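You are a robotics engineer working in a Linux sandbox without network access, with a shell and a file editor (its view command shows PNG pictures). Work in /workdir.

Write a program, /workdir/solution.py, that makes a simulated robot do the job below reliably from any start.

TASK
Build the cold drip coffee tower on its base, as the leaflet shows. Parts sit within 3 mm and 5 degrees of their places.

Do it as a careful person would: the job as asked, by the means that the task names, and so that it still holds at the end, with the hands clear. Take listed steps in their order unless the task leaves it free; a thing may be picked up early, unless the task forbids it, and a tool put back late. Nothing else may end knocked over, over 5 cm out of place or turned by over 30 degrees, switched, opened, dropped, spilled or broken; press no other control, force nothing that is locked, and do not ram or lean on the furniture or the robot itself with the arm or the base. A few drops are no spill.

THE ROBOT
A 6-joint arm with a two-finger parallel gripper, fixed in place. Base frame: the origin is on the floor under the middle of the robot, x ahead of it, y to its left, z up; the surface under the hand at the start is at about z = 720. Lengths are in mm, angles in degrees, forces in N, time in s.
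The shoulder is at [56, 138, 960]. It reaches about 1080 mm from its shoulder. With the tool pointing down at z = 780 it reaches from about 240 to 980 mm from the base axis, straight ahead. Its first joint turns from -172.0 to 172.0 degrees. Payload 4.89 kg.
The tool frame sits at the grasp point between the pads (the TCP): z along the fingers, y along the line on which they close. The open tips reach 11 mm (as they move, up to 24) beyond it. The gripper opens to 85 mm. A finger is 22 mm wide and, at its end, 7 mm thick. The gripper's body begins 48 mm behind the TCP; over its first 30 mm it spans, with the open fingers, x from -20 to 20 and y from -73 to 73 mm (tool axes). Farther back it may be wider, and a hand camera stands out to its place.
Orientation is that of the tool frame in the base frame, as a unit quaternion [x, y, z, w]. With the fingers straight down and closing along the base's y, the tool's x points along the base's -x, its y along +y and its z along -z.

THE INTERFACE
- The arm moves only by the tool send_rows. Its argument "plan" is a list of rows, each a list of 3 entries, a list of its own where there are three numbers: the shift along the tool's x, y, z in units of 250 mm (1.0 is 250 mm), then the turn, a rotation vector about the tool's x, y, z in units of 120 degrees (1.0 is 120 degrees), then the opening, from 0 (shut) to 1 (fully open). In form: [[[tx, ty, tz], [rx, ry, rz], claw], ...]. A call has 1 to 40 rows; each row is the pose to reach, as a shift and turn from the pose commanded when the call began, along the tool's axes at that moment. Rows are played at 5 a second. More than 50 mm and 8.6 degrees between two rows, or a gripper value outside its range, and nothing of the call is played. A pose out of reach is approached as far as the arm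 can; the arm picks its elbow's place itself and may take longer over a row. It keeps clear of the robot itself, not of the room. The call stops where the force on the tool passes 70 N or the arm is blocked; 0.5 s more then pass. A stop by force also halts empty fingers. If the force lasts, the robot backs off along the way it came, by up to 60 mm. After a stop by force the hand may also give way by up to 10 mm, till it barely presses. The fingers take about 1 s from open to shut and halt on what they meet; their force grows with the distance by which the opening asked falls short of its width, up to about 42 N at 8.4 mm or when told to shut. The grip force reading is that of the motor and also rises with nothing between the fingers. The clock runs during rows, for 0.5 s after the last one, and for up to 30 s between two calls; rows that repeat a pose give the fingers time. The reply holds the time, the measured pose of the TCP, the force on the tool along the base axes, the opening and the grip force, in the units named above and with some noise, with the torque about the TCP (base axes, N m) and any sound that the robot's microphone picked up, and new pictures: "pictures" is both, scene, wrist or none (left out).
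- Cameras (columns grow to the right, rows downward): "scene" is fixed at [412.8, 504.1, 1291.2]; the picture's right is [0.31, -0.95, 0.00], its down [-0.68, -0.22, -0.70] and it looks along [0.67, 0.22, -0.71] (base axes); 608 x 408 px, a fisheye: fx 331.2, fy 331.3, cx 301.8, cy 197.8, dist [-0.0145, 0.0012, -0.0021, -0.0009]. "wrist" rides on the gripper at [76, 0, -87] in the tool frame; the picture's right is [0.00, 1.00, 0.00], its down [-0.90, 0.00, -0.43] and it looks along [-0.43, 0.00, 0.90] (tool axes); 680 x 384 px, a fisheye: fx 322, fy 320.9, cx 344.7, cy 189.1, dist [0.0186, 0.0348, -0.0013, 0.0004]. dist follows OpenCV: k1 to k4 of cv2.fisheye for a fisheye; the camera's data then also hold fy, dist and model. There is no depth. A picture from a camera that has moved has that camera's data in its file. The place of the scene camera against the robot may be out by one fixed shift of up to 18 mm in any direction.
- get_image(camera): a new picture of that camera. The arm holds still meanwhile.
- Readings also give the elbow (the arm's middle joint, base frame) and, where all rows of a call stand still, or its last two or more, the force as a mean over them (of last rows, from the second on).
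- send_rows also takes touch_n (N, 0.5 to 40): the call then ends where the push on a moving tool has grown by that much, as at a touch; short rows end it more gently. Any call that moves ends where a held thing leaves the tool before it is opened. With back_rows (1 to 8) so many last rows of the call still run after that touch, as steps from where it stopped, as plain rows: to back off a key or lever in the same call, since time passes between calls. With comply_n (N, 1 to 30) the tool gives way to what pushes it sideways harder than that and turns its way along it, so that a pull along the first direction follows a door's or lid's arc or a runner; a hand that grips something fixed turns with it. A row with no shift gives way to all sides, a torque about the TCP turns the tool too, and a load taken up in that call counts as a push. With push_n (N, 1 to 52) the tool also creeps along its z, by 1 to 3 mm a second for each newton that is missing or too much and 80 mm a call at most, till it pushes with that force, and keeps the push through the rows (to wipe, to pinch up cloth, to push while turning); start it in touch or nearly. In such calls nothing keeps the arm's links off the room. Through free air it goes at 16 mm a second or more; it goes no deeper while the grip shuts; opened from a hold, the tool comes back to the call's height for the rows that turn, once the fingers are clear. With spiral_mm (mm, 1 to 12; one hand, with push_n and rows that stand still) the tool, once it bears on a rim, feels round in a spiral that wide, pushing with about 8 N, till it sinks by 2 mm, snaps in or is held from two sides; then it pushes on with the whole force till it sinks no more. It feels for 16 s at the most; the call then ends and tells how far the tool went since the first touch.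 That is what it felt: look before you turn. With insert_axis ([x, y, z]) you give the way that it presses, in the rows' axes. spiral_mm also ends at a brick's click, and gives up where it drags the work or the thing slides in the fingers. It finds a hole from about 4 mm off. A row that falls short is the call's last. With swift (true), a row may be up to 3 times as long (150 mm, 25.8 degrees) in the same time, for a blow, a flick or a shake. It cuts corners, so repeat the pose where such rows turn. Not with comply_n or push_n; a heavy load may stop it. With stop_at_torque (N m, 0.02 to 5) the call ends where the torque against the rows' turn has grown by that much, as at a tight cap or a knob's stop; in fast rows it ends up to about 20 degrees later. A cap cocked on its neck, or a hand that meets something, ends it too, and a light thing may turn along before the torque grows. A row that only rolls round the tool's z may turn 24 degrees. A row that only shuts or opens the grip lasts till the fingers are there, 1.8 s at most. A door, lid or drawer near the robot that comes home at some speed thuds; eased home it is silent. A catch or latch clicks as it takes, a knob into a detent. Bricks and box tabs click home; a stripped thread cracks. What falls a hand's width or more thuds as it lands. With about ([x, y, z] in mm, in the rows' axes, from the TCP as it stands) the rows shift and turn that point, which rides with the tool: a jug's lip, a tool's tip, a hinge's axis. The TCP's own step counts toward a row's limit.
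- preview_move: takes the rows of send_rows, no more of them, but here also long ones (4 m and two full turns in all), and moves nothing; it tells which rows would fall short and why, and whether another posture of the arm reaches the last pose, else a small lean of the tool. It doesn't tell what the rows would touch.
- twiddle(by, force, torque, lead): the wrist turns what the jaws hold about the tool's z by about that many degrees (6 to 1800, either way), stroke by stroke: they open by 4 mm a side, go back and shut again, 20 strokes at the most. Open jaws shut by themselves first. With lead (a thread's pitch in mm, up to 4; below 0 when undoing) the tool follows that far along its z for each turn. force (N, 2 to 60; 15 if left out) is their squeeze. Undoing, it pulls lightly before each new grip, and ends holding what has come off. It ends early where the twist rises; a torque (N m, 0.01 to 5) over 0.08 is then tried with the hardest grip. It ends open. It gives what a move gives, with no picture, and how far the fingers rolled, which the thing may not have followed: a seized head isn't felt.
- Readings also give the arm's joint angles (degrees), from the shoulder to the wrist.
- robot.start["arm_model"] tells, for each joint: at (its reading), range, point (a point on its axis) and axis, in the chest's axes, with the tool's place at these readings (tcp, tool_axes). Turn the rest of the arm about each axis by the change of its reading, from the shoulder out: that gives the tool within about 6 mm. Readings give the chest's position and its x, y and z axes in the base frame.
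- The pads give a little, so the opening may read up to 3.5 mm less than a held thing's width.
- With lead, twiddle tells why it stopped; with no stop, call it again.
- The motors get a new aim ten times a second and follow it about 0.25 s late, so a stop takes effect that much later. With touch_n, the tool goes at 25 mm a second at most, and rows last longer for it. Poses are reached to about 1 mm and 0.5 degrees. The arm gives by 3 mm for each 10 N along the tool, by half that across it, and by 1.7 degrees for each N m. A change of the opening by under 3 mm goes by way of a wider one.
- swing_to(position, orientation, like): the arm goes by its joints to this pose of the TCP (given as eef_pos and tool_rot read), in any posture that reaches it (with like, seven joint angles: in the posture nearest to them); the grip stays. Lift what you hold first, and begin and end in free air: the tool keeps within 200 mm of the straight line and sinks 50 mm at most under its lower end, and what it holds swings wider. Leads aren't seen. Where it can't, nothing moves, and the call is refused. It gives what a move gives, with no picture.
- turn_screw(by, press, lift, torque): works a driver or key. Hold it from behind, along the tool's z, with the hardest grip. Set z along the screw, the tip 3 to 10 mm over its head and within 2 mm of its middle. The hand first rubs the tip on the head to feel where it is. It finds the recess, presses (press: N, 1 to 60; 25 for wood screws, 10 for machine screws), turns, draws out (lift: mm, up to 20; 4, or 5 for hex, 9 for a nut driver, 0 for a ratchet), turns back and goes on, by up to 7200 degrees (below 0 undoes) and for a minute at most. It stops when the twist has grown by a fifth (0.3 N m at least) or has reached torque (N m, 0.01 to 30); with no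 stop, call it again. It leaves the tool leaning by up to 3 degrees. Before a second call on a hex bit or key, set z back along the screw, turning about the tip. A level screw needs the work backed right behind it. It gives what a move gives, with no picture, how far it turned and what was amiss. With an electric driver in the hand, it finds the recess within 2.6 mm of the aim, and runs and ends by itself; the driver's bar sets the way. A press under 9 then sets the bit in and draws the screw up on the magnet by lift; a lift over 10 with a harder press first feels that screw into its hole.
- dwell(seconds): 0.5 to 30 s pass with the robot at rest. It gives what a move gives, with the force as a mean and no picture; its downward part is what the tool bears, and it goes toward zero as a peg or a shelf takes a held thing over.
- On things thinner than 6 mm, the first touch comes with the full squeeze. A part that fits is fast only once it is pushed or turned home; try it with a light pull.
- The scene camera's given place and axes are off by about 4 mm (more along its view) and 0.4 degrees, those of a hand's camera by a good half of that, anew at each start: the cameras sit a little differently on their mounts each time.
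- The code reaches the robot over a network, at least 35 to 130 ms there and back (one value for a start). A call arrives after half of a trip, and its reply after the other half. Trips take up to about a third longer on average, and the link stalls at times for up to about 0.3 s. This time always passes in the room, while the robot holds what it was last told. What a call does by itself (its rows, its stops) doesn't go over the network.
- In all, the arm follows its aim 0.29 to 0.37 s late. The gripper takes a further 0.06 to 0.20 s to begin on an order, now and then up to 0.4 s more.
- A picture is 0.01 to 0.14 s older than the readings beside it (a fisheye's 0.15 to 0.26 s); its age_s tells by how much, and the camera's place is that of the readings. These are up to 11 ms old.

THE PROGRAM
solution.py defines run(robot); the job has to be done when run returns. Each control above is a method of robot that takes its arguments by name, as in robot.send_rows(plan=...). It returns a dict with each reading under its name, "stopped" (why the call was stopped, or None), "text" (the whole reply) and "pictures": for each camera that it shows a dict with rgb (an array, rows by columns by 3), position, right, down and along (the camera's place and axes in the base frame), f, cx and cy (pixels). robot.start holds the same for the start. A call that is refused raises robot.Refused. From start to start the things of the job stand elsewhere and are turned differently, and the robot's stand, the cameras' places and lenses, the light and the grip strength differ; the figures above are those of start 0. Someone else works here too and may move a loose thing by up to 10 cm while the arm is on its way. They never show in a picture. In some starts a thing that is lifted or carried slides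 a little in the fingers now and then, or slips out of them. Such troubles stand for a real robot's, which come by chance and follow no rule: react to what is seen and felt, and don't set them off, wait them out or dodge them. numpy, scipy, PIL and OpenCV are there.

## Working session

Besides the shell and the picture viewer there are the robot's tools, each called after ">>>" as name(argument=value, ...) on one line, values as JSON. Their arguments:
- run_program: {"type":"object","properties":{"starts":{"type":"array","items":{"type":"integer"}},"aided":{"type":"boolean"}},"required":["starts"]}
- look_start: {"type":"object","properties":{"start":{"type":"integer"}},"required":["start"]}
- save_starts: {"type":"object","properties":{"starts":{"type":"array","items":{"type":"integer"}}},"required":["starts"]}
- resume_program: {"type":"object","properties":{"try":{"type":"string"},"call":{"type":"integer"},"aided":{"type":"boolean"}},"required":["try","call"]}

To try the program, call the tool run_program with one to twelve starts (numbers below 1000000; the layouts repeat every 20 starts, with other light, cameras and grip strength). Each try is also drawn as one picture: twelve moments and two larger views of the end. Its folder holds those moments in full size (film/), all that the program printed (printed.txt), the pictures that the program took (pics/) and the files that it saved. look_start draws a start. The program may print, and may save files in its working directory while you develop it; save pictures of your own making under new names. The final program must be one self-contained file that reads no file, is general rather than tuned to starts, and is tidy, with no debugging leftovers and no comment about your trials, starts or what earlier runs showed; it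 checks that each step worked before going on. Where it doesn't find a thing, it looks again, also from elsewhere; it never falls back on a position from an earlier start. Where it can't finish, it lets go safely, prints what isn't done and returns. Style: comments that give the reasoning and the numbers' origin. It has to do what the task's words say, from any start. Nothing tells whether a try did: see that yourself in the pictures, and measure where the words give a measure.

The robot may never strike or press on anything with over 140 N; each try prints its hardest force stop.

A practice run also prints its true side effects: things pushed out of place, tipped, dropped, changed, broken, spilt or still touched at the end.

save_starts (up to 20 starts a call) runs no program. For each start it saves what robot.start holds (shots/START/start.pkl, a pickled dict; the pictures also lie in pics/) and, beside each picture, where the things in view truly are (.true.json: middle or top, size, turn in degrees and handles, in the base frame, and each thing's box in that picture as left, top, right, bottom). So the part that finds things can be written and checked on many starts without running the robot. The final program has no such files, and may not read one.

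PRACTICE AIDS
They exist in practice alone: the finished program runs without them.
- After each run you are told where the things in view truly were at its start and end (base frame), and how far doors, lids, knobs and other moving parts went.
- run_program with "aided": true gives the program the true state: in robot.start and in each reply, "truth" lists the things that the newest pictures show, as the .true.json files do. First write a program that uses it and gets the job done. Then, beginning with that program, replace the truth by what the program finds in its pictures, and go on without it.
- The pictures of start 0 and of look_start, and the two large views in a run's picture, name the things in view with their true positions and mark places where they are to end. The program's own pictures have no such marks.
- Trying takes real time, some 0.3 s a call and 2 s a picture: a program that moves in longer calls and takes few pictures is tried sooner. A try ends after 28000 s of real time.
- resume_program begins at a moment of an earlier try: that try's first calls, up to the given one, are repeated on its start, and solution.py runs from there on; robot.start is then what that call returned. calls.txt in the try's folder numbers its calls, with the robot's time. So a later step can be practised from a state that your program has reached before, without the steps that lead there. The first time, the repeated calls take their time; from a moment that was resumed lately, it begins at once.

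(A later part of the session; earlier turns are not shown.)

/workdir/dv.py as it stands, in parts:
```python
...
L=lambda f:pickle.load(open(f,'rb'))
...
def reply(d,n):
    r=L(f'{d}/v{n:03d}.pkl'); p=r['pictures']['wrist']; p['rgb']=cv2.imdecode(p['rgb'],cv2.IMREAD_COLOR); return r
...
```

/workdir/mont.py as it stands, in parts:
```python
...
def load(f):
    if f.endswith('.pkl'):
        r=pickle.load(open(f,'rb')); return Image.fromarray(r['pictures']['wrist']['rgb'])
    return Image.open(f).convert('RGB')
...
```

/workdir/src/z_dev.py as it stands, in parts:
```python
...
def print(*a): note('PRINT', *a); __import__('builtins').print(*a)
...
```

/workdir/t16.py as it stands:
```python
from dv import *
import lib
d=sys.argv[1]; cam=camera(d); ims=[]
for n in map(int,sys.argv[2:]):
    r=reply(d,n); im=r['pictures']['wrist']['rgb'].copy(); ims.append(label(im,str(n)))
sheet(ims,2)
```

```bash
cd /workdir && cat src/b_parts.py src/d_arm.py
```

```text
# ---------------------------------------------------------------- shapes

def black(red, blue):
    return (red < 1.5 * blue + 5) & (red < 150)  # even in the shade, wood is twice as red as blue


def brassy(red, blue):
    return red > 1.5 * blue + 10


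class Shape:
    """A thing as the camera and the hand meet it: its edges, and the solids that it fills."""

    def __init__(self, name, clear=False, marks=()):
        self.name, self.clear = name, clear  # clear: of glass, so its far edges show too
        self.marks = marks  # colours at heights on its axis, where the outline alone would mislead
        self.points, self.tangents = np.zeros((0, 3)), np.zeros((0, 3))
        self.walls = []
        self.solids = np.zeros((0, 7))  # x, y, half length, half width, radius, bottom, top

    def trace(self, points, tangents):
        self.points = np.vstack([self.points, points])
        self.tangents = np.vstack([self.tangents, tangents])
        return self

    def line(self, start, end, count):
        way = np.subtract(end, start)
        return self.trace(start + way * np.linspace(0.06, 0.94, count)[:, None], np.tile(unit(way), (count, 1)))

    def ring(self, radius, z, x=0, y=0):
        count = int(8 + 1.5 * radius)
        a = np.arange(count) * 2 * np.pi / count
        return self.trace(np.c_[x + radius * np.cos(a), y + radius * np.sin(a), np.full(count, z)],
                          np.c_[-np.sin(a), np.cos(a), np.zeros(count)])

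    def fill(self, bottom, top, radius=0, half=(0, 0), x=0, y=0):
        self.solids = np.vstack([self.solids, (x, y, *half, radius, bottom, top)])
        return self

    def rod(self, radius, bottom, top, x=0, y=0):
        """An upright cylinder; the sides of its outline depend on where it is seen from."""
        self.walls.append((x, y, radius, bottom, top))
        return self.fill(bottom, top, radius, x=x, y=y)

    def pin(self, bottom, top, x=0, y=0):
        """A brass pin with a small chamfer."""
        return self.rod(3.9, bottom, top - 1.5, x, y).ring(2.9, top, x, y).fill(top - 1.5, top, 2.9, x=x, y=y)

    def board(self, half, bottom, top):
        corners = np.array([(half[0] * a, half[1] * b, top) for a, b in ((1, 1), (-1, 1), (-1, -1), (1, -1))])
        for start, end in zip(corners, np.roll(corners, -1, 0)):
            self.line(start, end, 16)
        return self.fill(bottom, top, half=half)

    def edges(self, eye):
        """Points on the edges that show from the eye, and their tangents (all in the own frame)."""
        points, tangents = [self.points], [self.tangents]
        for x, y, radius, bottom, top in self.walls:
            towards = eye[:2] - (x, y)
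            if np.hypot(*towards) > radius + 0.15 * abs(eye[2] - top):  # else seen end on
                z = np.linspace(bottom, top, int(4 + (top - bottom) / 6))[1:-1]
                for side in (1, -1):
                    a = np.arctan2(*towards[::-1]) + side * np.arccos(radius / np.hypot(*towards))
                    points.append(np.c_[np.tile((x + radius * np.cos(a), y + radius * np.sin(a)), (len(z), 1)), z])
                    tangents.append(np.tile(UP, (len(z), 1)))
        points, tangents = np.vstack(points), np.vstack(tangents)
        showing = np.full(len(points), True) if self.clear else ~self.hides(eye, points, -0.3)
        return points[showing], tangents[showing]

    def girth(self):
        """How far the thing reaches out from its axis."""
        return np.hypot(*self.points[:, :2].T).max()

    def height(self):
        return self.solids[:, 6].max()

    def middle(self):
        return self.height() / 2 * UP

    def hull(self):
        """Points round the top and the bottom of each solid."""
        a = np.arange(12) * np.pi / 6
        spokes = np.c_[np.cos(a), np.sin(a)]
        return np.array([(*((x, y) + radius * s + np.clip(2 * s, -1, 1) * (hx, hy)), z)
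                         for x, y, hx, hy, radius, *levels in self.solids for z in levels for s in spokes])

    def beside(self, flat):
        """Signed distance from each solid's footprint; flat is points x solids x 2."""
        d = np.abs(flat - self.solids[:, :2]) - self.solids[:, 2:4]
        return np.linalg.norm(np.maximum(d, 0), axis=-1) + np.minimum(d.max(-1), 0) - self.solids[:, 4]

    def distance(self, points):
        """Signed distance of points (own frame) from the nearest solid."""
        flat = self.beside(points[:, None, :2])
        tall = np.maximum(self.solids[:, 5] - points[:, 2:], points[:, 2:] - self.solids[:, 6])
        outside = np.hypot(np.maximum(flat, 0), np.maximum(tall, 0))
        return (outside + np.minimum(np.maximum(flat, tall), 0)).min(1)

    def hides(self, eye, points, grow):
        """Which sight lines pass through the solids, these grown by so many mm."""
        start, way = points[:, None], (eye - points)[:, None] + 1e-9
        levels = [(self.solids[:, k] + g - start[..., 2]) / way[..., 2] for k, g in ((5, -grow), (6, grow))]
        first, last = np.clip(np.minimum(*levels), 0, 1), np.clip(np.maximum(*levels), 0, 1)
        nearest = ((self.solids[:, :2] - start[..., :2]) * way[..., :2]).sum(-1) / (way[..., :2] ** 2).sum(-1)
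        gap = np.min([self.beside(start[..., :2] + way[..., :2] * t[..., None])
                      for t in (first, np.clip(nearest, first, last), last)], 0)
        return ((gap < grow) & (last > first)).any(1)


class Thing:
    """A shape and where it is believed to be."""

    def __init__(self, shape, place):
        self.shape, self.pose = shape, place

    def middle(self):
        return apply(self.pose, self.shape.middle())

    def hull(self):
        return apply(self.pose, self.shape.hull())

    def distance(self, points):
        return self.shape.distance(apply(inverse(self.pose), points))

    def hides(self, eye, points):
        local = inverse(self.pose)
        return self.shape.hides(apply(local, eye), apply(local, points), 1.5)


# The kit's sizes, measured in close wrist pictures and by touch.
CORNERS = [(50, 40), (-50, 40), (-50, -40), (50, -40)]  # pins of the base, holes of a deck
BASE_TOP, RECESS_FLOOR, RACK_TOP, RAIL_TOP = 21, 14, 10, 12
RACK_SLOTS = [(x, y) for y in (-105.5, -53.5, -1.5, 50.5) for x in (-26, 26)]
RACK_SOCKET = (0, 104.5)

BASE = Shape('base').board((73.8, 63.85), 0, BASE_TOP).fill(0, 19, half=(75, 65)).ring(29.7, BASE_TOP - 0.3)
DECK = Shape('deck').board((62.5, 52.5), 0, 10).ring(17.4, 10)
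for corner in CORNERS:
    BASE.pin(BASE_TOP, 35, *corner)
    DECK.ring(4.65, 10, *corner)
GLASS = (Shape('catch glass', clear=True).rod(28.5, 0, 66)
         .ring(28.4, 65.6).ring(25.9, 66).ring(25.6, 5.3).ring(28.2, 0.3))
CORK = Shape('cork ring').rod(29.3, 7, 14.7).fill(0, 7, 25).ring(29.3, 14.7).ring(11, 14.7).ring(29.4, 7)
CHAMBER = (Shape('coffee chamber', clear=True).rod(26, 14, 76).fill(0, 14, 16.5)
           .ring(26.1, 75.5).ring(23.35, 76).ring(22.65, 49.2).ring(26, 15))
SPREADER = Shape('drip spreader').fill(0, 3, 21.8).rod(4.8, 3, 39.2).ring(21.8, 3).ring(4.2, 39.2).ring(4.75, 3)
RESERVOIR = (Shape('reservoir', clear=True).rod(31, 13, 74).fill(0, 13, 16.5)
             .ring(30.8, 74).ring(28.3, 74).ring(28, 17).ring(30.85, 13.7).ring(5.55, 17))
LID = (Shape('lid').fill(0, 6.2, 27.3).fill(6.2, 10.1, 32).rod(9, 10.1, 26.5)
       .ring(32, 6.2).ring(32, 10.1).ring(8.6, 26.5))
VALVE = (Shape('valve', marks=((black, 68), (brassy, 18)))
         .rod(4.7, 8, 25).rod(9.8, 25, 27.5).rod(2.25, 27.5, 61).rod(7.3, 61, 74)
         .fill(0, 8, 2).ring(9.75, 25).ring(9.6, 27.5).ring(7, 61).ring(7.1, 74))
PALE_POST = Shape('pale post').rod(8.3, 0, 88).ring(8.3, 0).ring(8.3, 88).pin(88, 112)
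DARK_POST = Shape('dark post').rod(8.3, 0, 100).ring(8.3, 0).ring(8.3, 100).pin(100, 113)
SOCKET = Shape('valve socket').rod(13.5, RACK_TOP, 33).ring(13.5, 33).ring(5.8, 33)
RACK = Shape('rack').board((45, 127), 0, RACK_TOP)
FULL_RACK = Shape('rack of posts').board((45, 127), 0, RACK_TOP).ring(13.5, 33, *RACK_SOCKET).ring(5.8, 33, *RACK_SOCKET)
for slot in RACK_SLOTS:  # pale and dark posts alike, to find the rack by
    FULL_RACK.rod(8.3, RACK_TOP, 104, *slot).ring(8.3, RACK_TOP, *slot).pin(110, 122, *slot).ring(3.9, 120, *slot)
    RACK.fill(RACK_TOP, 24, 4, x=slot[0], y=slot[1])
RAILS = Shape('rails').fill(0, RAIL_TOP, half=(135, 4), y=25).fill(0, RAIL_TOP, half=(135, 4), y=-25)
# Our leaflet, the next kit's to its left, and the window sill in the gap; z runs up the sheets.
LEAFLETS = (Shape('leaflets', clear=True).fill(0, 320, half=(210, 40), y=40)
            .fill(0, 320, half=(215, 40), x=-615, y=40).fill(0, 320, half=(100, 10), x=-305, y=80)
            .line((-210, 0, 1), (210, 0, 1), 14).line((-210, 0, 0), (-210, 0, 280), 11).line((210, 0, 0), (210, 0, 280), 11))
PUMP = (Shape('pump head', marks=((black, 24),))  # of the next kit, which stands beside the rack
        .rod(12.5, 0, 25).ring(12.5, 24).fill(0, 25, half=(13, 3), x=25)
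        .line((13, 3, 21), (35, 3, 21), 8).line((13, -3, 21), (35, -3, 21), 8))
TOWER = Shape('tower').fill(0, 232, half=(62.5, 52.5)).fill(232, 290, 31)  # as it will stand


# ---------------------------------------------------------------- the arm

# Link lengths from robot.start["arm_model"]: upper arm, forearm, the wrist's offset to the
# left of the arm's plane, the wrist's middle link, and from the last joint to the TCP.
UPPER_ARM, FOREARM, OFFSET, WRIST, HAND = 425, 392, 134, 100, 242
LINK_RADIUS = 48  # the wrist's housings measure about 42; the rest is margin
MAST = (-260, -55)  # from the shoulder: where preview_move finds the robot's body behind the elbow


def hand_spheres(width):
    """The hand as spheres (x, y, z, radius) in the tool frame; the fingers as bare points."""
    tip, pad = tip_reach(width), width / 2
    half = [(x, pad + out, tip - back, 0) for x in (-11, 0, 11)
            for out, back in ((0, 0), (7, 0), (0, 13), (11.5, 13), (11.5, 26), (11.5, 40))]
    half += [(x, pad + 19, tip - 55, 14) for x in (-5, 5)]
    half += [(0, 22, -70, 22), (0, 38 + width / 5, -70, 22)]
    middle = [(0, 0, -70, 22), (0, 0, -112, 46), (0, 0, -155, 48), (45, 0, -110, 28), (78, 0, -102, 32)]
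    return np.array(half + [(x, -y, z, r) for x, y, z, r in half] + middle)


class Arm:
    """Moves the hand, and tells where it has room to."""

    def __init__(self, robot):
        self.robot, self.reply = robot, robot.start
        self.aim = self.tool  # the pose last commanded, from which rows count
        self.opening = 85
        self.shoulder = np.add(robot.start['chest position'], robot.start['arm_model']['point'][0])

    @property
    def tool(self):
        return reading_pose(self.reply)

    @property
    def width(self):
        return self.reply['width']

    def plane(self, tool):
        """Heading of the arm's plane for this pose of the tool."""
        out = apply(tool, (0, 0, -HAND)) - self.shoulder
        return heading(out) - np.degrees(np.arcsin(OFFSET / max(np.hypot(*out[:2]), OFFSET)))

    def links(self, tool):
        """Points along wrist and forearm in the start's posture; None where that can't reach."""
        wrist, left = apply(tool, (0, 0, -HAND)), turn('z', self.plane(tool))[:, 1]
        back = np.cross(left, tool[:3, 2])
        bend = wrist + WRIST * unit(back)
        span = bend - OFFSET * left - self.shoulder
        length = np.linalg.norm(span)
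        # Keep off the stretched and the folded elbow, the wrist's singularity and the roll's stop.
        if (not 190 < length < UPPER_ARM + FOREARM - 8 or np.linalg.norm(back) < 0.35
                or np.hypot(*(wrist - self.shoulder)[:2]) < 230 or angle_between(back, tool[:3, 0]) > 166):
            return None
        along = (UPPER_ARM ** 2 - FOREARM ** 2 + length ** 2) / (2 * length)
        elbow = along * unit(span) + np.sqrt(UPPER_ARM ** 2 - along ** 2) * np.cross(unit(span), left)
        if np.linalg.norm((elbow + OFFSET * left)[:2] - MAST) < 118:
            return None
        joints = [apply(tool, (0, 0, 45 - HAND)), wrist, bend, self.shoulder + span, self.shoulder + elbow]
        return np.vstack([np.linspace(a, b, n) for a, b, n in zip(joints, joints[1:], (2, 3, 4, 9))])

    def room(self, tools, width, things, table, load=None):
        """The least gap to the things over these poses; load: points (tool frame) of what is held.
        The fingers' height over the table is the caller's care."""
        hand, spheres = hand_spheres(width), []
        if load is not None:
            hand = np.vstack([hand, np.c_[load, np.zeros(len(load))]])
        for tool in tools:
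            links = self.links(tool)
            if links is None:
                return -np.inf
            spheres += [np.c_[apply(tool, hand[:, :3]), hand[:, 3]], np.c_[links, np.full(len(links), LINK_RADIUS)]]
        centres, radii = np.split(np.vstack(spheres), [3], 1)
        gaps = [(centres[:, 2:] - radii - table)[radii > 0]]
        gaps += [thing.distance(centres) - radii[:, 0] for thing in things]
        return min(gap.min() for gap in gaps)

    def stance(self, tool):
        """A pose as distance, bearing and height from the shoulder, heading of the arm's plane,
        and the wrist's three turns from straight down; the last of these is the roll."""
        out, plane = tool[:3, 3] - self.shoulder, self.plane(tool)
        wrist = Rotation.from_matrix(turn('z', -plane) @ tool[:3, :3] @ down(0))
        return np.r_[np.hypot(*out[:2]), heading(out), out[2], plane, wrist.as_euler('YXZ', degrees=True)]

    def path(self, poses, step):
        """Poses along legs that are each eased in and out. The stance changes evenly, so the
        hand goes round the robot's body, and never through the roll's stop."""
        def unfold(stances):
            bearing = np.radians(stances[:, 1])
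            places = np.c_[stances[:, 0] * np.cos(bearing), stances[:, 0] * np.sin(bearing), stances[:, 2]]
            return places + self.shoulder, (Rotation.from_euler('z', stances[:, 3:4], degrees=True)
                                            * Rotation.from_euler('YXZ', stances[:, 4:], degrees=True)
                                            * Rotation.from_matrix(down(0)))

        result, stances = [], [self.stance(p) for p in poses]
        for a, b in zip(stances, stances[1:]):
            places, axes = unfold(np.linspace(a, b, 11))
            tenth = max(np.linalg.norm(np.diff(places, axis=0), axis=1).max() / step,
                        np.degrees((axes[:-1].inv() * axes[1:]).magnitude().max()) / 8.3)  # 8.6 are allowed
            t = np.linspace(0, 1, int(15 * tenth) + 2)[1:]  # easing makes the middle 1.5 times as fast
            places, axes = unfold(a + np.outer(t * t * (3 - 2 * t), b - a))
            result += map(pose, places, axes.as_matrix())
        return result

    def rows(self, poses):
        rows, last = [], np.zeros(3)
        for change in inverse(self.aim) @ poses:
            vector = rotvec(change)
            # Past half a turn, the rotation vector has to go on the way it came.
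            last = min(vector, vector - 360 * unit(vector), key=lambda v: np.linalg.norm(v - last))
            rows.append([(change[:3, 3] / 250).tolist(), (last / 120).tolist(), min(self.opening / 85, 1.0)])
        return rows

    def reaches(self, poses):
        """Whether the robot itself finds the way through these poses within its reach."""
        way = self.path([self.aim, *poses], 48)
        rows = self.rows(way[::-(len(way) // 40 + 1)][::-1])
        return 'every row is in reach' in self.robot.preview_move(plan=rows)['text']

    def send(self, poses, **options):
        self.reply = self.robot.send_rows(plan=self.rows(poses), **options)
        self.aim = self.tool if self.reply['stopped'] else poses[-1]
        return not self.reply['stopped']

    def play(self, poses):
        """Send poses in calls of 40 rows and less than half a turn; False if one was stopped."""
        while poses:
            turned = [np.linalg.norm(rotvec(inverse(self.aim) @ p)) > 160 for p in poses[:40]]
            count = turned.index(True) if any(turned) else len(turned)
            if not self.send(poses[:count]):
                return False
            poses = poses[count:]
        return True

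    def move(self, *poses, step=48):
        """Go through these poses. False if the arm was stopped or the last one isn't reached."""
        for _ in range(3):
            if not self.play(self.path([self.aim, *poses], step)):
                return False
            if self.error() > 2.5:
                self.send([self.aim])  # it may not have come to rest yet
            if self.error() < 3:
                # Each move lands up to 1 mm off at random, so a small miss is only partly believed.
                miss = inverse(self.aim) @ self.tool
                self.aim = self.aim @ pose(miss[:3, 3] / 2, spin(rotvec(miss) / 3))
                return True
            note('MISS', self.error())  # DEV
            self.aim, poses = self.tool, poses[-1:]
        return False

    def error(self):
        """How far the tool is from its aim; a degree counts as 2 mm."""
        miss = inverse(self.aim) @ self.tool
        return max(np.linalg.norm(miss[:3, 3]), 2 * np.linalg.norm(rotvec(miss)))

    def feel(self, goal, force=3, step=4):
        """Go toward the goal in short steps; True if something stopped the tool on the way."""
        start, way = self.aim, inverse(self.aim) @ goal
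        length = np.linalg.norm(way[:3, 3])

        def at(share):
            return start @ pose(way[:3, 3] * share, spin(rotvec(way) * share))

        count = min(int(length / step) + 1, 40)
        if self.send([at((k + 1) / count) for k in range(count)], touch_n=force):
            return False
        # After a touch the commanded pose lies on the line, as far along as the tool got.
        self.aim = at((inverse(start) @ self.tool)[:3, 3] @ way[:3, 3] / length ** 2)
        return True

    def grip(self, opening):
        self.opening = opening
        self.send([self.aim] * 2)

    def picture(self):
        """A picture with the arm at rest: it is older than the readings that go with it."""
        for _ in range(3):
            before = self.tool
            self.send([self.aim], pictures='wrist')
            if np.linalg.norm(self.tool[:3, 3] - before[:3, 3]) < 1:
                break
        return self.reply
```

```bash
cd /workdir && python3 t16.py runs/014_start74 105 106 107 108 109 110 && cp v/a.png v/a74.png && python3 t16.py runs/014_start75 80 81 82 83 84 85 && cp v/a.png v/a75.png; grep -n -A14 "STEP 15" runs/014_start73/log.txt | cut -c1-200
```

```text
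215:[437 v111] STEP 15 valve t 835.00
216-[437 v111] take valve [418.2 545.7 731. ] yaw,pitch [35.6  0. ] open 22.50 room 6.23
217-[440 v112] spot valve 0.56 [418.5 545.5 731.3] tilt 93.30 
218-[442 v113]  fit valve 1 0.58 moved [ 0.2 -0.1  0. ] [-0.   0.   0.2] 
219-[442 v113]  fit valve 2 0.60 moved [-0.  0. -0.] [ 0. -0. -0.] 
220-[445 v113] grip 15.10 26.80 miss [-0.1  0.6 -0.4] F [0.3, 0.0, 0.2]
221-[446 v113] put 41.51 [80.6  0.3]
222-[449 v114]   follow valve k0.52 m0.62 [-0.3  0.4  1.4 -0.  -4.1  0. ] kept [ 0.5  0.3 -0.  -0.   0.8  0. ]
223-[449 v114] hold 0.62 [-0.3  0.4  1.4 -0.  -4.1  0. ] w 14.30 
224-[451 v114] STOP stopped in row 7: the force on the tool passed its limit at 70 N (the readings are from after the stop); the commanded pose is now the measured one
225-[451 v114] down 3 [0. 0.] short -0.19 at [ 0.8 -0.5] F [1.2, 1.0, 0.0] True
226-[454 v114] take valve [245.1 186.4 731.1] yaw,pitch [80.6 45. ] open 30.50 room 23.78
227-[457 v115] spot valve 0.54 [246.  185.6 730.6] tilt 91.84 
228-[459 v116]  fit valve 1 0.61 moved [-0.3 -0.2  0.1] [-0.1  0.  -0.2] 
229-[459 v116]  fit valve 2 0.60 moved [0.1 0.1 0. ] [-0.1  0.   0.1] 
```

View /workdir/v/a74.png

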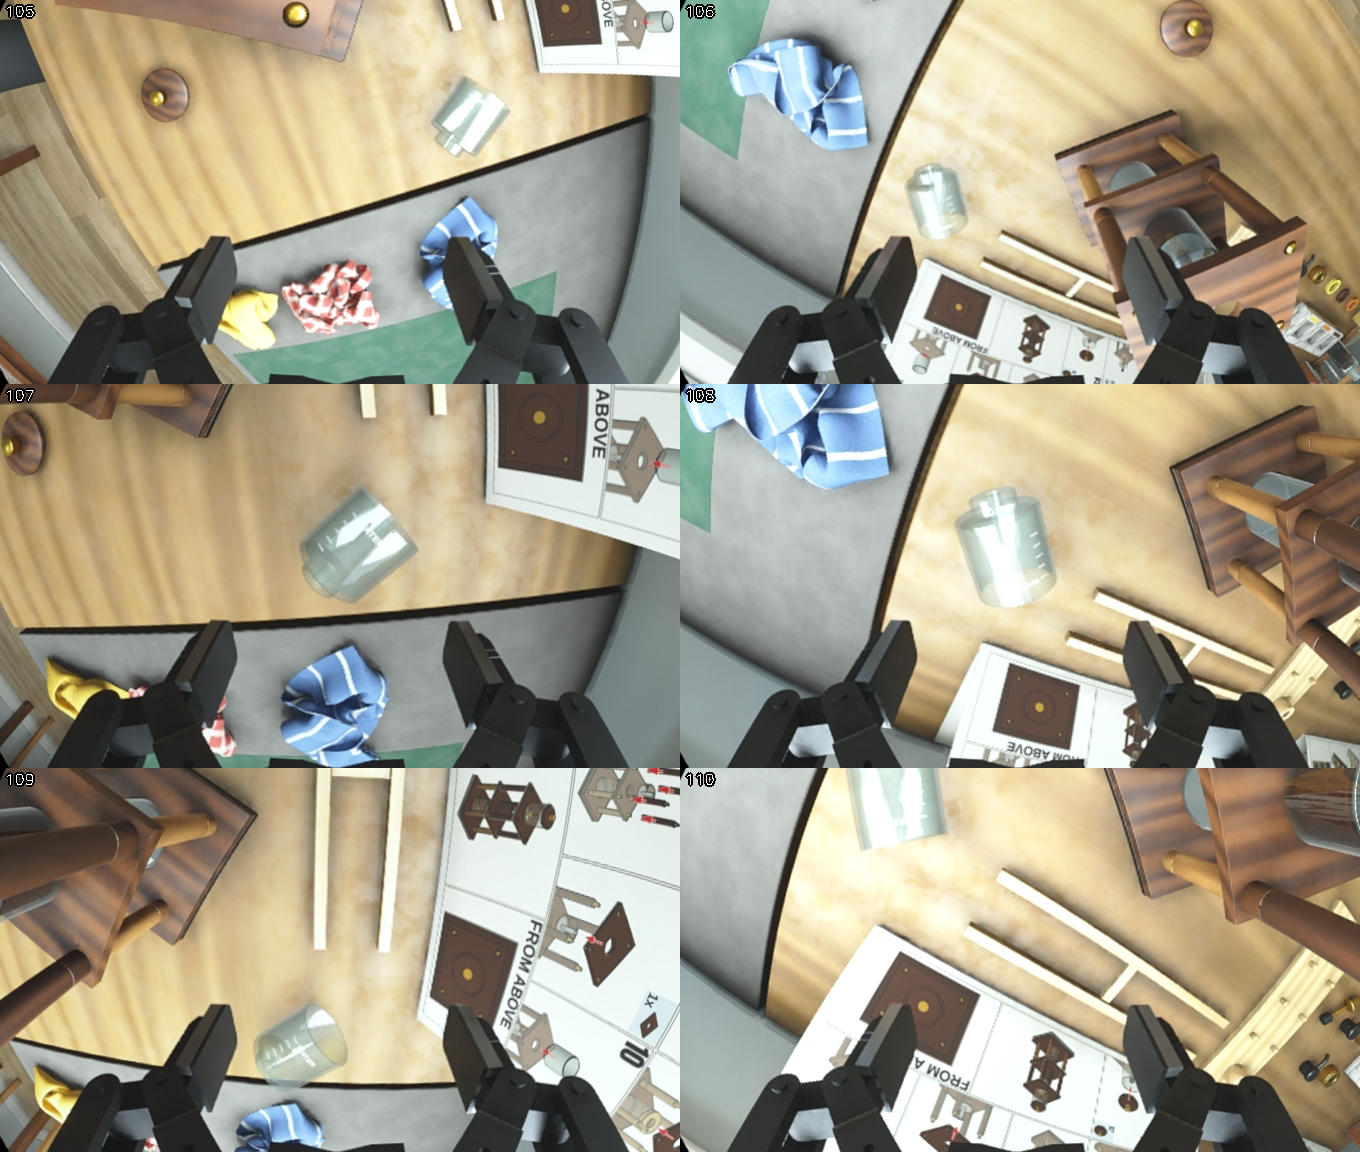

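View /workdir/v/a75.png

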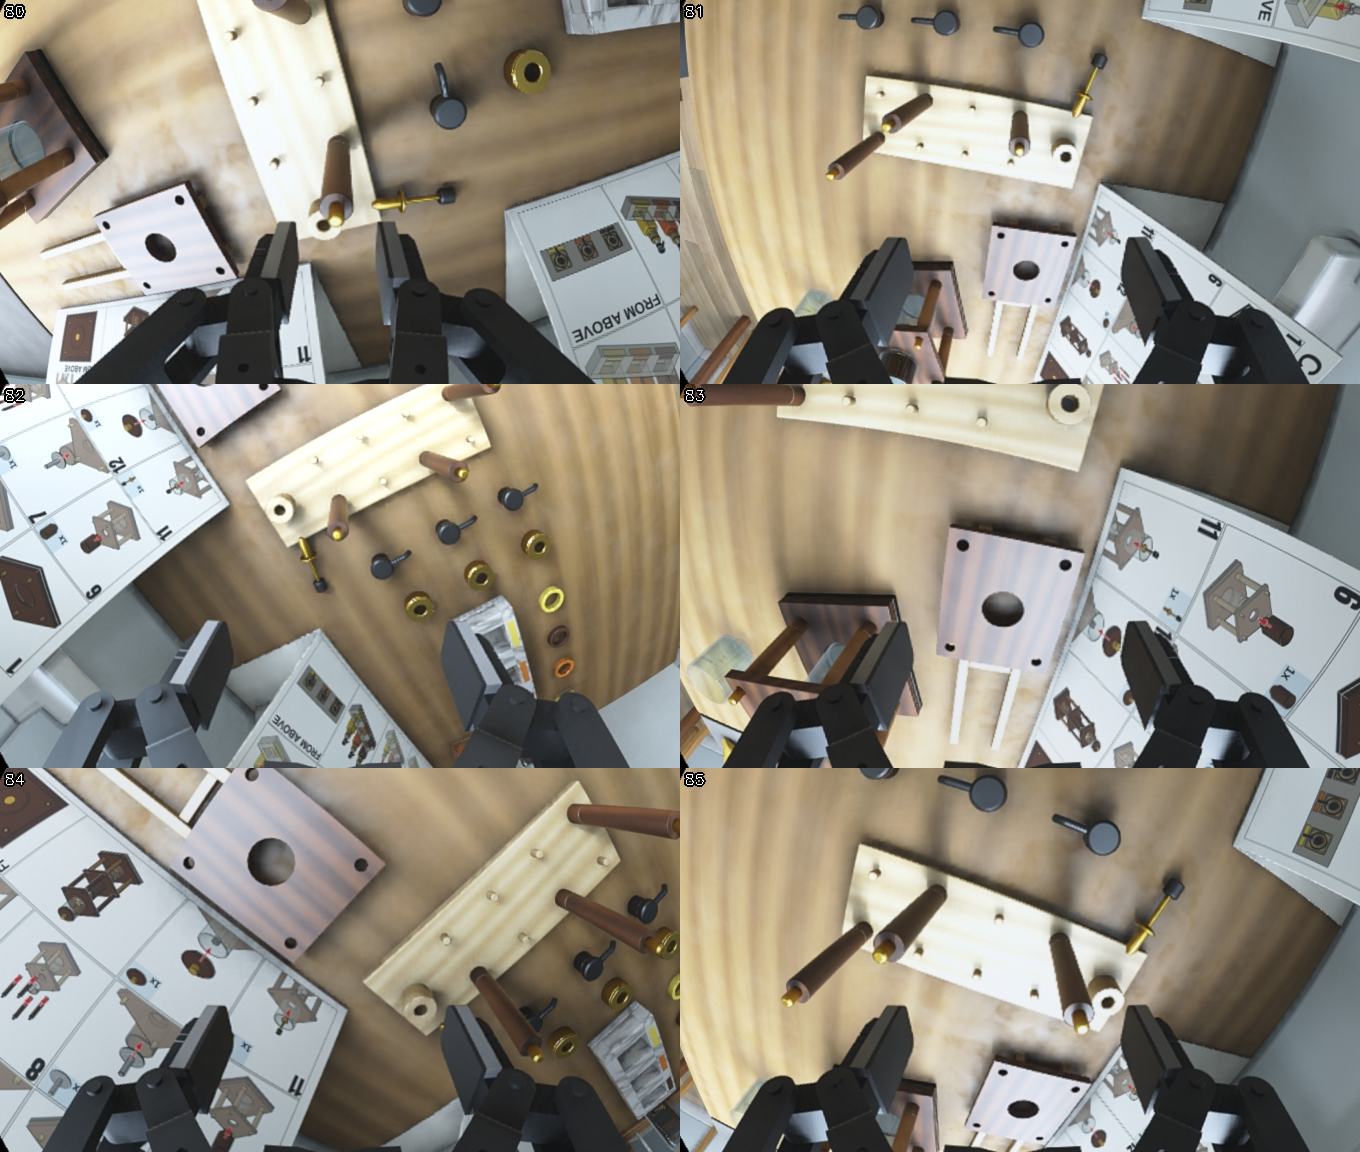

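```bash
cd /workdir && for d in runs/*/; do if [ -f $d/log.txt ]; then n=$(grep -c "STEP" $d/log.txt); s=$(grep -A2 "left the tool" $d/log.txt | grep -E "left the tool|PRINT" | sed -E 's/the held thing left.*//; s/STOP stopped in//' | tr '\n' ' ' | cut -c1-220); echo "$d steps=$n $s"; fi; done
```

```text
runs/010_start41/ steps=0 
runs/010_start42/ steps=0 
runs/010_start44/ steps=0 
runs/010_start48/ steps=0 
runs/012_start50/ steps=0 
runs/012_start51/ steps=16 
runs/012_start53/ steps=4 
runs/012_start57/ steps=16 [627 v101]  row 15:  
runs/013_start60/ steps=17 
runs/013_start61/ steps=17 
runs/013_start62/ steps=17 [199 v50]  row 7:  [199 v50] PRINT deck: it slipped out of the fingers; trying again 
runs/013_start63/ steps=17 
runs/013_start64/ steps=17 
runs/013_start65/ steps=16 
runs/013_start66/ steps=17 
runs/013_start67/ steps=17 
runs/014_start68/ steps=17 
runs/014_start69/ steps=17 [296 v68]  row 7:  [296 v68] PRINT drip spreader: it slipped out of the fingers; trying again [457 v104]  row 7:  [457 v104] PRINT deck: it slipped out of the fingers; trying again 
runs/014_start70/ steps=17 
runs/014_start71/ steps=15 [414 v104]  row 7:  [414 v104] PRINT reservoir: it slipped out of the fingers; trying again 
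runs/014_start72/ steps=17 
runs/014_start73/ steps=17 
runs/014_start74/ steps=15 [413 v104]  row 8:  [413 v104] PRINT reservoir: it slipped out of the fingers; trying again 
runs/014_start75/ steps=11 [315 v80]  row 7:  [315 v80] PRINT dark post: it slipped out of the fingers; trying again 
```

```bash
cd /workdir && cat src/a_head.py src/c_vision.py
```

```text
"""Build the cold drip tower, in the leaflet's order, with the wrist camera and touch.

Lengths are in mm and angles in degrees. A pose is a 4x4 matrix in the base frame.
A part's own frame has its origin in the middle of its foot and z up its axis.
"""
from collections import namedtuple
from contextlib import suppress
from itertools import dropwhile, islice, product

import cv2
import numpy as np
from scipy.fft import fft2, ifft2
from scipy.spatial.transform import Rotation

UP = np.array([0.0, 0.0, 1.0])


# ---------------------------------------------------------------- poses

def turn(axis, degrees):
    """Rotation matrix about 'x', 'y' or 'z'."""
    return Rotation.from_euler(axis, degrees, degrees=True).as_matrix()


def spin(vector):
    """Rotation matrix of a rotation vector."""
    return Rotation.from_rotvec(vector, degrees=True).as_matrix()


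def rotvec(matrix):
    return Rotation.from_matrix(matrix[:3, :3]).as_rotvec(degrees=True)


def pose(position=(0, 0, 0), rotation=np.eye(3)):
    matrix = np.eye(4)
    matrix[:3, :3], matrix[:3, 3] = rotation, position
    return matrix


def inverse(matrix):
    return pose(-matrix[:3, :3].T @ matrix[:3, 3], matrix[:3, :3].T)


def apply(matrix, points):
    return np.asarray(points, float) @ matrix[:3, :3].T + matrix[:3, 3]


def shifted(matrix, shift):
    """The same pose, moved along the base's axes."""
    return pose(matrix[:3, 3] + shift, matrix[:3, :3])


def unit(vector):
    return vector / (np.linalg.norm(vector, axis=-1, keepdims=True) + 1e-9)


def heading(vector):
    return np.degrees(np.arctan2(vector[1], vector[0]))


def angle_between(a, b):
    return np.degrees(np.arccos(np.clip(unit(a) @ unit(b), -1, 1)))


def wrap(degrees, period=360):
    return (degrees + period / 2) % period - period / 2


def apart(a, b):
    """Distance between two poses, seen from above."""
    return np.linalg.norm(a[:2, 3] - b[:2, 3])


def down(yaw, pitch=0):
    """Tool axes with the fingers down. The camera looks toward yaw; a pitch below 0
    leans the fingers that way too."""
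    return turn('z', yaw) @ np.diag([-1.0, 1.0, -1.0]) @ turn('y', pitch)



# ---------------------------------------------------------------- the wrist camera

def tip_reach(width):
    """How far the fingertips stand beyond the TCP (measured by touching the table)."""
    return np.interp(width, [0, 10, 25, 40, 55, 70, 85], [23.8, 24.2, 23.8, 22.5, 19.8, 16.1, 11.1])


def reading_pose(reply):
    return pose(reply['eef_pos'], Rotation.from_quat(reply['tool_rot']).as_matrix())


def picture_pose(picture):
    axes = np.array([picture['right'], picture['down'], picture['along']], float).T
    return pose(picture['position'], Rotation.from_matrix(axes).as_matrix())


class Camera:
    """The wrist camera's lens, and its mount on the tool: as given, and as calibrated."""

    def __init__(self, start):
        picture = start['pictures']['wrist']
        self.focal = np.array([picture['f'], picture['fy']])
        self.centre = np.array([picture['cx'], picture['cy']])
        self.dist, self.size = picture['dist'], picture['rgb'].shape[:2]
        self.given = inverse(reading_pose(start)) @ picture_pose(picture)
        self.correct(np.zeros(6))

    def correct(self, error):
        self.error, self.masks = np.array(error), {}
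        self.mount = pose(self.given[:3, 3] + error[:3], spin(error[3:]) @ self.given[:3, :3])

    def project(self, points, eye):
        """Pixels of points for the camera at the pose eye (OpenCV's fisheye model)."""
        q = (points - eye[:3, 3]) @ eye[:3, :3]
        side = np.hypot(q[..., 0], q[..., 1]) + 1e-9
        theta = np.minimum(np.arctan2(side, q[..., 2]), 1.4)  # far outside the picture already
        bent = theta * (1 + theta ** 2 * np.polyval(self.dist[::-1], theta ** 2))
        return q[..., :2] * (bent / side)[..., None] * self.focal + self.centre

    def mask(self, width):
        """1 where the picture shows the room, 0 at its border, dark corners and the fingers."""
        width = round(width)
        if width not in self.masks:
            mask = np.zeros(self.size, np.float32)
            cv2.circle(mask, tuple(self.centre.astype(int).tolist()), int(1.12 * self.focal[0]), 1, -1)
            mask[:5] = mask[-5:] = mask[:, :5] = mask[:, -5:] = 0
            tip, pad = tip_reach(width), width / 2
            finger = [(11, pad, tip - 2), (11, pad + 7, tip - 2), (11, pad + 12, tip - 11),
                      (11, pad + 12, tip - 45), (11, pad, tip - 45)]
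            knuckle = [(14, pad, tip - 39), (14, pad + 33, tip - 43), (18, 5, -68), (18, 76, -68)]
            for side, section in product((1, -1), (finger, knuckle)):
                corners = np.array([(x * s, y * side, z) for x, y, z in section for s in (1, -1)])
                between = (corners[:, None] + corners[None]).reshape(-1, 3) / 2  # the lens bends edges
                hull = cv2.convexHull(np.round(self.project(between, self.mount)).astype(np.int32))
                cv2.fillConvexPoly(mask, hull, 0)
                cv2.polylines(mask, [hull], True, 0, 7)
            self.masks[width] = mask
        return self.masks[width]


class Sight:
    """What the camera can see from a pose of the tool, past the fingers and the known things."""

    def __init__(self, camera, tool, width, things):
        self.camera, self.tool, self.free = camera, tool, camera.mask(width)
        self.screen(things)

    def screen(self, things):
        """Take these things, where they now are, for what hides the rest."""
        self.screens = {thing: Thing(thing.shape, thing.pose) for thing in things}

    @property
    def eye(self):
        return self.tool @ self.camera.mount

    def project(self, points):
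        return self.camera.project(points, self.eye)

    def sees(self, points, apart_from=()):
        if len(points) == 0:
            return np.zeros(0, bool)
        free = sample(self.free, self.project(points)[None])[0] > 0.99
        for thing, screen in self.screens.items():
            if thing not in apart_from and free.any():
                free[free] = ~screen.hides(self.eye[:3, 3], points[free])
        return free

    def edges(self, shape, place, apart_from=()):
        """Edge points (own frame) of a shape at this place that should show, and the edges'
        normals in the picture."""
        points, tangents = shape.edges(apply(inverse(place), self.eye[:3, 3]))
        showing = self.sees(apply(place, points), apart_from)
        points, tangents = points[showing], tangents[showing]
        along = unit(self.project(apply(place, points + 0.1 * tangents)) - self.project(apply(place, points)))
        return points, along[:, ::-1] * (1, -1)


class View(Sight):
    """A picture that was taken."""

    def __init__(self, camera, reply, things=()):
        picture = reply['pictures']['wrist']
        # The picture's axes carry one digit more than the tool's quaternion.
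        tool = pose(reply['eef_pos'], picture_pose(picture)[:3, :3] @ camera.given[:3, :3].T)
        super().__init__(camera, tool, reply['width'], [t for t in things if not t.shape.clear])
        self.image = cv2.GaussianBlur(picture['rgb'].astype(np.float32), (0, 0), 0.7)
        directions = edge_directions(self.image, EDGE)
        self.directions = np.dstack([directions.real, directions.imag]).astype(np.float32)


def sample(layer, pixels):
    pixels = pixels.astype(np.float32)
    return cv2.remap(layer, pixels[..., 0], pixels[..., 1], cv2.INTER_LINEAR)


# ---------------------------------------------------------------- finding shapes

EDGE = 2.5  # grey levels per pixel that count as half an edge; grain and wood stay below it


def edge_directions(image, half_edge):
    """Each pixel's edge as strength * exp(2i * direction); the strength saturates at 1."""
    gx, gy = (cv2.Sobel(image, -1, a, 1 - a, scale=1 / 8) for a in (1, 0))
    xx, yy, xy = (gx * gx).mean(2), (gy * gy).mean(2), (gx * gy).mean(2)
    return (xx - yy + 2j * xy) / (xx + yy + half_edge ** 2)


class Chart:
    """The edges of several views, drawn on level planes over a window (x0, y0, x1, y1).
    Edges that truly lie at a plane's height fall on each other there; all others scatter."""

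    def __init__(self, views, window, step, rim):
        self.views, self.window, self.step, self.spectra = views, window, step, {}
        sizes = [cv2.getOptimalDFTSize(int((window[k + 2] - window[k] + 2 * rim) / step)) for k in (0, 1)]
        self.xs, self.ys = (window[k] - rim + step * np.arange(sizes[k]) for k in (0, 1))

    def drawn(self, z):
        """For each view: its picture on the plane, the cells' weights, and its pixels per cell."""
        # The mapping is smooth, so every fourth cell is projected and the rest filled in.
        coarse = np.stack(np.meshgrid(self.xs[::4], self.ys[::4], z), -1)[:, :, 0]
        cells = np.meshgrid(*(np.arange(len(v), dtype=np.float32) / 4 for v in (self.xs, self.ys)))
        for view in self.views:
            distance = np.linalg.norm(coarse - view.eye[:3, 3], axis=-1, keepdims=True)
            layers = np.dstack([view.project(coarse), view.camera.focal[0] / distance]).astype(np.float32)
            layers = cv2.remap(layers, *cells, cv2.INTER_LINEAR, borderMode=cv2.BORDER_REPLICATE)
            pixels, per_mm = layers[..., :2], layers[..., 2]
            weight = cv2.erode(sample(view.free, pixels), np.ones((3, 3))) * np.minimum(per_mm, 1) ** 2
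            yield sample(view.image, pixels), weight, per_mm * self.step

    def blend(self, z, feature):
        """The views' weighted mean of a feature; one distant view alone is weak evidence."""
        total, seen = 0, 0.4
        for image, weight, scale in self.drawn(z):
            total, seen = total + weight * feature(image, scale), seen + weight
        return total / seen

    def spectrum(self, z):
        if z not in self.spectra:
            self.spectra[z] = fft2(self.blend(z, lambda image, scale: edge_directions(image, EDGE * np.minimum(scale, 1.5))))
        return self.spectra[z]

    def matches(self, shape, rest, yaws, count):
        """The best places, 25 mm apart or more, for a shape that rests in the pose `rest`
        but for a level shift and a turn by one of the yaws."""
        points, tangents = shape.edges(apply(inverse(rest), rest[:3, 3] + 5000 * UP))
        points, tangents = apply(rest, points), tangents @ rest[:3, :3].T
        level = np.abs(tangents[:, 2]) < 0.7
        points, tangents = points[level], tangents[level]
        heights = np.round(points[:, 2] / 3) * 3  # near heights share a plane
        marks = [(apply(rest, z * UP), colour) for colour, z in shape.marks]
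        marks = [(at, self.blend(at[2], lambda image, _: colour(image[..., 0], image[..., 2]))) for at, colour in marks]
        size = len(self.ys), len(self.xs)
        best, best_yaw = np.full(size, -1, np.float32), np.zeros(size)
        for yaw in yaws:
            cells = (points @ turn('z', yaw).T)[:, :2] / self.step
            phase = -np.exp(2j * np.radians(heading(tangents.T) + yaw))
            total = 0
            for z in np.unique(heights):
                kernel, here = np.zeros(size, np.complex64), heights == z
                for corner in ((0, 0), (0, 1), (1, 0), (1, 1)):
                    cell = np.floor(cells[here]).astype(int) + corner
                    np.add.at(kernel, (cell[:, 1], cell[:, 0]), (1 - np.abs(cells[here] - cell)).prod(1) * phase[here])
                total = total + self.spectrum(z) * np.conj(fft2(kernel))
            score = ifft2(total).real
            for at, share in marks:
                score *= np.roll(share, -np.round((turn('z', yaw) @ at)[1::-1] / self.step).astype(int), (0, 1))
            best_yaw[score > best] = yaw
            best = np.maximum(best, score)
        x, y = np.meshgrid(self.xs, self.ys)
        best[(x < self.window[0]) | (y < self.window[1]) | (x > self.window[2]) | (y > self.window[3])] = 0
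        places = []
        while len(places) < count and best.max() > 0:
            k = np.unravel_index(best.argmax(), size)
            places.append(pose((x[k], y[k], 0), turn('z', best_yaw[k])) @ rest)
            best[np.hypot(x - x[k], y - y[k]) < 25] = 0
        return places


def nudged(place, change, frame):
    """A pose after a shift and a turn (six numbers) along and about the axes of a frame."""
    return frame @ pose(change[:3], spin(change[3:])) @ inverse(frame) @ place


def edge_pixels(view, pixels, normals, reach):
    """Follow each normal to the nearest clear edge within reach (pixels).
    Gives the offsets along the normals, and which of them found one."""
    steps = np.arange(-reach - 1, reach + 1.01, 0.25)
    profile = sample(view.image, pixels[:, None] + steps[:, None] * normals[:, None])
    slope = np.sqrt(((profile[:, 4:] - profile[:, :-4]) ** 2).mean(2))
    before, here, after, steps = slope[:, :-4], slope[:, 2:-2], slope[:, 4:], steps[4:-4]
    peak = (here >= slope[:, 1:-3]) & (here >= slope[:, 3:-1]) & (here > EDGE)
    merit = peak * here / (here + 4 * EDGE) * np.exp(-0.5 * (steps / reach) ** 2)
    pick = np.arange(len(pixels)), merit.argmax(1)
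    bend = np.minimum(before[pick] - 2 * here[pick] + after[pick], -1e-3)
    return steps[pick[1]] + 0.25 * np.clip((before[pick] - after[pick]) / bend, -1, 1), peak[pick]


def sightings(views, shape, place, reach, apart_from):
    """For each view: the edge points that were found, their pixels and normals."""
    found = []
    for view in views:
        points, normals = view.edges(shape, place, apart_from)
        if len(points):
            pixels = view.project(apply(place, points))
            offsets, clear = edge_pixels(view, pixels, normals, reach)
            found.append((view, points[clear], (pixels + offsets[:, None] * normals)[clear], normals[clear]))
    return found


def misfit(found, place):
    """How far, in pixels, the found edges lie from those of the shape at this place."""
    return np.concatenate([np.zeros(0)] + [((view.project(apply(place, points)) - pixels) * normals).sum(1)
                                           for view, points, pixels, normals in found])


def settle(misfits, x, reach, worth):
    """Gauss-Newton steps on x, which counts in units of its prior spread; outliers fade out.
    Neighbouring points share their errors, so all weigh as `worth` points good to 0.3 pixels."""
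    for _ in range(3):
        error = misfits(x)
        slopes = np.array([misfits(x + d) - error for d in 1e-3 * np.eye(len(x))]) / 1e-3
        weighted = slopes * worth / max(len(error), worth) / 0.3 ** 2 / (1 + (error / (0.3 * reach)) ** 2)
        x = x - np.linalg.solve(weighted @ slopes.T + np.eye(len(x)), weighted @ error + x)
    return x


def refine(views, shape, place, spread, frame=None, start=None, apart_from=()):
    """Pull a pose onto the edges, beginning at the change `start` (as in nudged). spread says
    how far the pose may be out, along and about the axes of the frame, by default its own."""
    frame = place if frame is None else frame
    free = np.flatnonzero(spread)
    scale = np.diag(spread)[free]

    def fitted(x):
        # Light and background shift an outline by some 0.2 mm in or out; that is no sign of depth.
        swell = 1 + x[-1] * 0.2 / shape.girth()
        return nudged(place, x[:-1] @ scale, frame) @ np.diag([swell, swell, 1, 1])

    x = np.append(np.zeros(len(free)) if start is None else start[free] / np.take(spread, free), 0)
    for reach in (3, 2, 1.5):
        found = sightings(views, shape, nudged(place, x[:-1] @ scale, frame), reach, apart_from)
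        x = settle(lambda x: misfit(found, fitted(x)), x, reach, 40)
    return nudged(place, x[:-1] @ scale, frame)


def agreement(views, shape, place, apart_from=(), moves=None, expected=0):
    """How well (at most 1) the pictures' edges follow the shape's at this place; with moves
    (base frame), after each of these instead, and with some slack for a coarse grid.
    If fewer points than expected show, the missing ones count as not found."""
    places = place[None] if moves is None else moves @ place
    total, count = np.zeros(len(places)), 0
    for view in views:
        points, normals = view.edges(shape, place, apart_from)
        if len(points):
            pixels = view.project(np.einsum('pij,nj->pni', places[:, :3, :3], points) + places[:, None, :3, 3])
            field = view.directions if moves is None else cv2.GaussianBlur(view.directions, (0, 0), 1.2)
            seen, wanted = sample(field, pixels), (normals[:, 0] + 1j * normals[:, 1]) ** 2
            total += seen[..., 0] @ wanted.real + seen[..., 1] @ wanted.imag
            count += len(points)
    total /= max(count, expected) + 10  # a few points in sight prove little
    return total[0] if moves is None else total


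def search(views, shape, place, grid, frame=None, apart_from=()):
    """The best change (as in nudged) on a grid, which maps some of the six to (from, to, step)."""
    frame = place if frame is None else frame
    axes = [np.arange(grid[k][0], grid[k][1] + 1e-6, grid[k][2]) if k in grid else [0] for k in range(6)]
    changes = np.stack(np.meshgrid(*axes, indexing='ij'), -1).reshape(-1, 6)
    moves = np.tile(np.eye(4), (len(changes), 1, 1))
    moves[:, :3, :3], moves[:, :3, 3] = spin(changes[:, 3:]), changes[:, :3]
    return changes[agreement(views, shape, place, apart_from, frame @ moves @ inverse(frame)).argmax()]


def follow(views, thing, place, frame, small, large, grid):
    """Fit a thing that is most likely within the small spread of this place, but may have
    been shifted by the large one. Gives the agreement and the pose."""
    start = search(views, thing.shape, place, grid, frame, [thing])
    fits = [refine(views, thing.shape, place, small, frame, None, [thing]),
            refine(views, thing.shape, place, large, frame, start, [thing])]
    # A shift must not win merely by hiding the edges that fit worst.
    expected = sum(len(view.edges(thing.shape, fits[0], [thing])[0]) for view in views)
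    kept, moved = (agreement(views, thing.shape, fit, [thing], None, expected) for fit in fits)
    note_follow(views, thing, place, frame, fits, kept, moved)  # DEV
    return (moved, fits[1]) if moved > kept + 0.08 else (kept, fits[0])


def calibrate(camera, views, things):
    """Correct the camera's mount so that level things of known height agree in all the views."""
    def places(x):
        camera.correct(x[:6] * (3, 3, 4, 0.3, 0.3, 0.3))  # the mount's spread, as specified
        return [t.pose @ pose((5 * dx, 5 * dy, 0), turn('z', 3 * yaw))
                for t, (dx, dy, yaw) in zip(things, x[6:].reshape(-1, 3))]

    def alone(view, thing):
        grid = {0: (-15, 15, 1), 1: (-15, 15, 1), 2: (-6, 6, 3)}
        start = search([view], thing.shape, thing.pose, grid, None, [thing])
        place = refine([view], thing.shape, thing.pose, (5, 5, 4, 0, 0, 1), None, start, [thing])
        return sightings([view], thing.shape, place, 2, [thing])

    # At first two views may disagree by 12 mm, so each finds the edges by a fit of its own.
    x = np.zeros(6 + 3 * len(things))
    camera.correct(x[:6])
    found = [[entry for view in views for entry in alone(view, thing)] for thing in things]
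    for reach in (40, 15, 6, 3, 2, 1.5):
        if reach <= 3:
            found = [sightings(views, t.shape, place, reach, [t]) for t, place in zip(things, places(x))]
        x = settle(lambda x: np.concatenate([*map(misfit, found, places(x))]), x, reach, 400)
    for thing, place in zip(things, places(x)):
        thing.pose = place
```

```bash
cd /workdir && cat dv.py | head -60; python3 - <<'E'
from dv import *
for d,n in (('runs/014_start74',107),('runs/014_start71',105)):
    r=reply(d,n)
    print([t for t in r['truth'] if 'reservoir' in t['name']])
import pickle
f=open('runs/014_start75/moves.pkl','rb'); L=[]
while True:
    try: L.append(pickle.load(f))
    except EOFError: break
for k,r in L:
    if r['stopped'] and 'left' in r['stopped']: print(len(k['plan']), np.array([p[0] for p in k['plan']])*250, r['text'])
E
```

```text
# dev helpers
import pickle,glob,time,sys,cv2,numpy as np
from PIL import Image
np.set_printoptions(suppress=True,precision=2,linewidth=200)
L=lambda f:pickle.load(open(f,'rb'))
def overlay(view,items,centre=None,size=160,zoom=3,rgb=None):
    from lib import apply
    im=np.clip(view.image if rgb is None else rgb,0,255).astype(np.uint8)
    pts=[view.project(apply(p,view.edges(s,p,a)[0])) for s,p,a in items]
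    if centre is None:
        allp=np.vstack(pts); centre=(allp.min(0)+allp.max(0))/2 if len(allp) else np.array([340,190])
    M=np.array([[zoom,0,size*zoom/2-centre[0]*zoom],[0,zoom,size*zoom/2-centre[1]*zoom]],float)
    out=cv2.warpAffine(im,M,(int(size*zoom),int(size*zoom)),flags=cv2.INTER_CUBIC)
    for P,col in zip(pts,[(0,255,0),(255,0,255),(0,255,255),(255,0,0)]*5):
        for u in P: cv2.circle(out,tuple(np.round((M[:,:2]@u+M[:,2])*8).astype(int)),7,col,-1,cv2.LINE_AA,3)
    return out
def sheet(ims,cols,out='v/a.png'):
    w=max(i.shape[1] for i in ims);h=max(i.shape[0] for i in ims)
    W=Image.new('RGB',(w*cols,h*((len(ims)+cols-1)//cols)))
    for k,i in enumerate(ims): W.paste(Image.fromarray(i),((k%cols)*w,(k//cols)*h))
    W.save(out)
def label(im,t):
    cv2.putText(im,t,(4,16),0,0.5,(0,0,0),3); cv2.putText(im,t,(4,16),0,0.5,(255,255,255),1); return im
def shapes():
    import lib
    return {v.name:v for v in vars(lib).values() if isinstance(v,lib.Shape)}
def reply(d,n):
    r=L(f'{d}/v{n:03d}.pkl'); p=r['pictures']['wrist']; p['rgb']=cv2.imdecode(p['rgb'],cv2.IMREAD_COLOR); return r
def camera(d):
    import lib
    return lib.Camera(reply(d,1))
def view(d,n,cam,things=True):
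    import lib
    r=reply(d,n); S=shapes()
    th=[lib.Thing(S[a],b) for a,b in r['things']] if things else []
    v=lib.View(cam,r,th); v.r=r; v.th=th; v.n=n; return v
def stream(f):
    out=[]
    with open(f,'rb') as h:
        while True:
            try: out.append(pickle.load(h))
            except EOFError: return out
def own(v,name,place):
    c=[t for t in v.th if t.shape.name==name]
    return [min(c,key=lambda t:np.linalg.norm(t.pose[:3,3]-place[:3,3]))] if c else []
[{'name': 'water reservoir', 'centre': [910.0, 269.0, 751.0], 'size': [62.0, 62.0, 74.0], 'yaw': -7.0, 'tilt': 90, 'foot_top_z': [710.0, 792.0]}]
[{'name': 'water reservoir', 'centre': [546.0, 106.0, 758.0], 'size': [62.0, 62.0, 74.0], 'yaw': 178.0, 'tilt': 41, 'foot_top_z': [704.0, 812.0]}]
7 [[   0.     -0.01  -12.5 ]
 [   0.01   -0.01  -25.  ]
 [   0.01   -0.02  -33.32]
 [   0.02   -0.03  -53.16]
 [   0.03   -0.04  -76.84]
 [   0.04   -0.06  -96.68]
 [   0.04   -0.06 -105.  ]] t: 648.8
eef_pos: [626.4, 558.5, 919.4]
tool_rot: [-0.239, 0.971, -0.003, 0.0]
contact_force: [-0.3, 1.2, 1.0]
torque: [0.02, -0.02, 0.0]
width: 0.0
grip_force: 17.5
joint angles: [35.0, 45.8, 0.0, 58.2, 103.9, 90.3, 7.4]
elbow: [305.3, 183.1, 1257.0]
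joints allow a turn about the tool's z of: [160.0, -180.0]
chest position: [-0.2, -0.3, 960.2]
chest axes: [[1.0, 0.0, 0.0001], [0.0, 1.0, 0.0001], [-0.0001, -0.0001, 1.0]]
stopped in row 7: the held thing left the tool; the commanded pose is now the measured one
```

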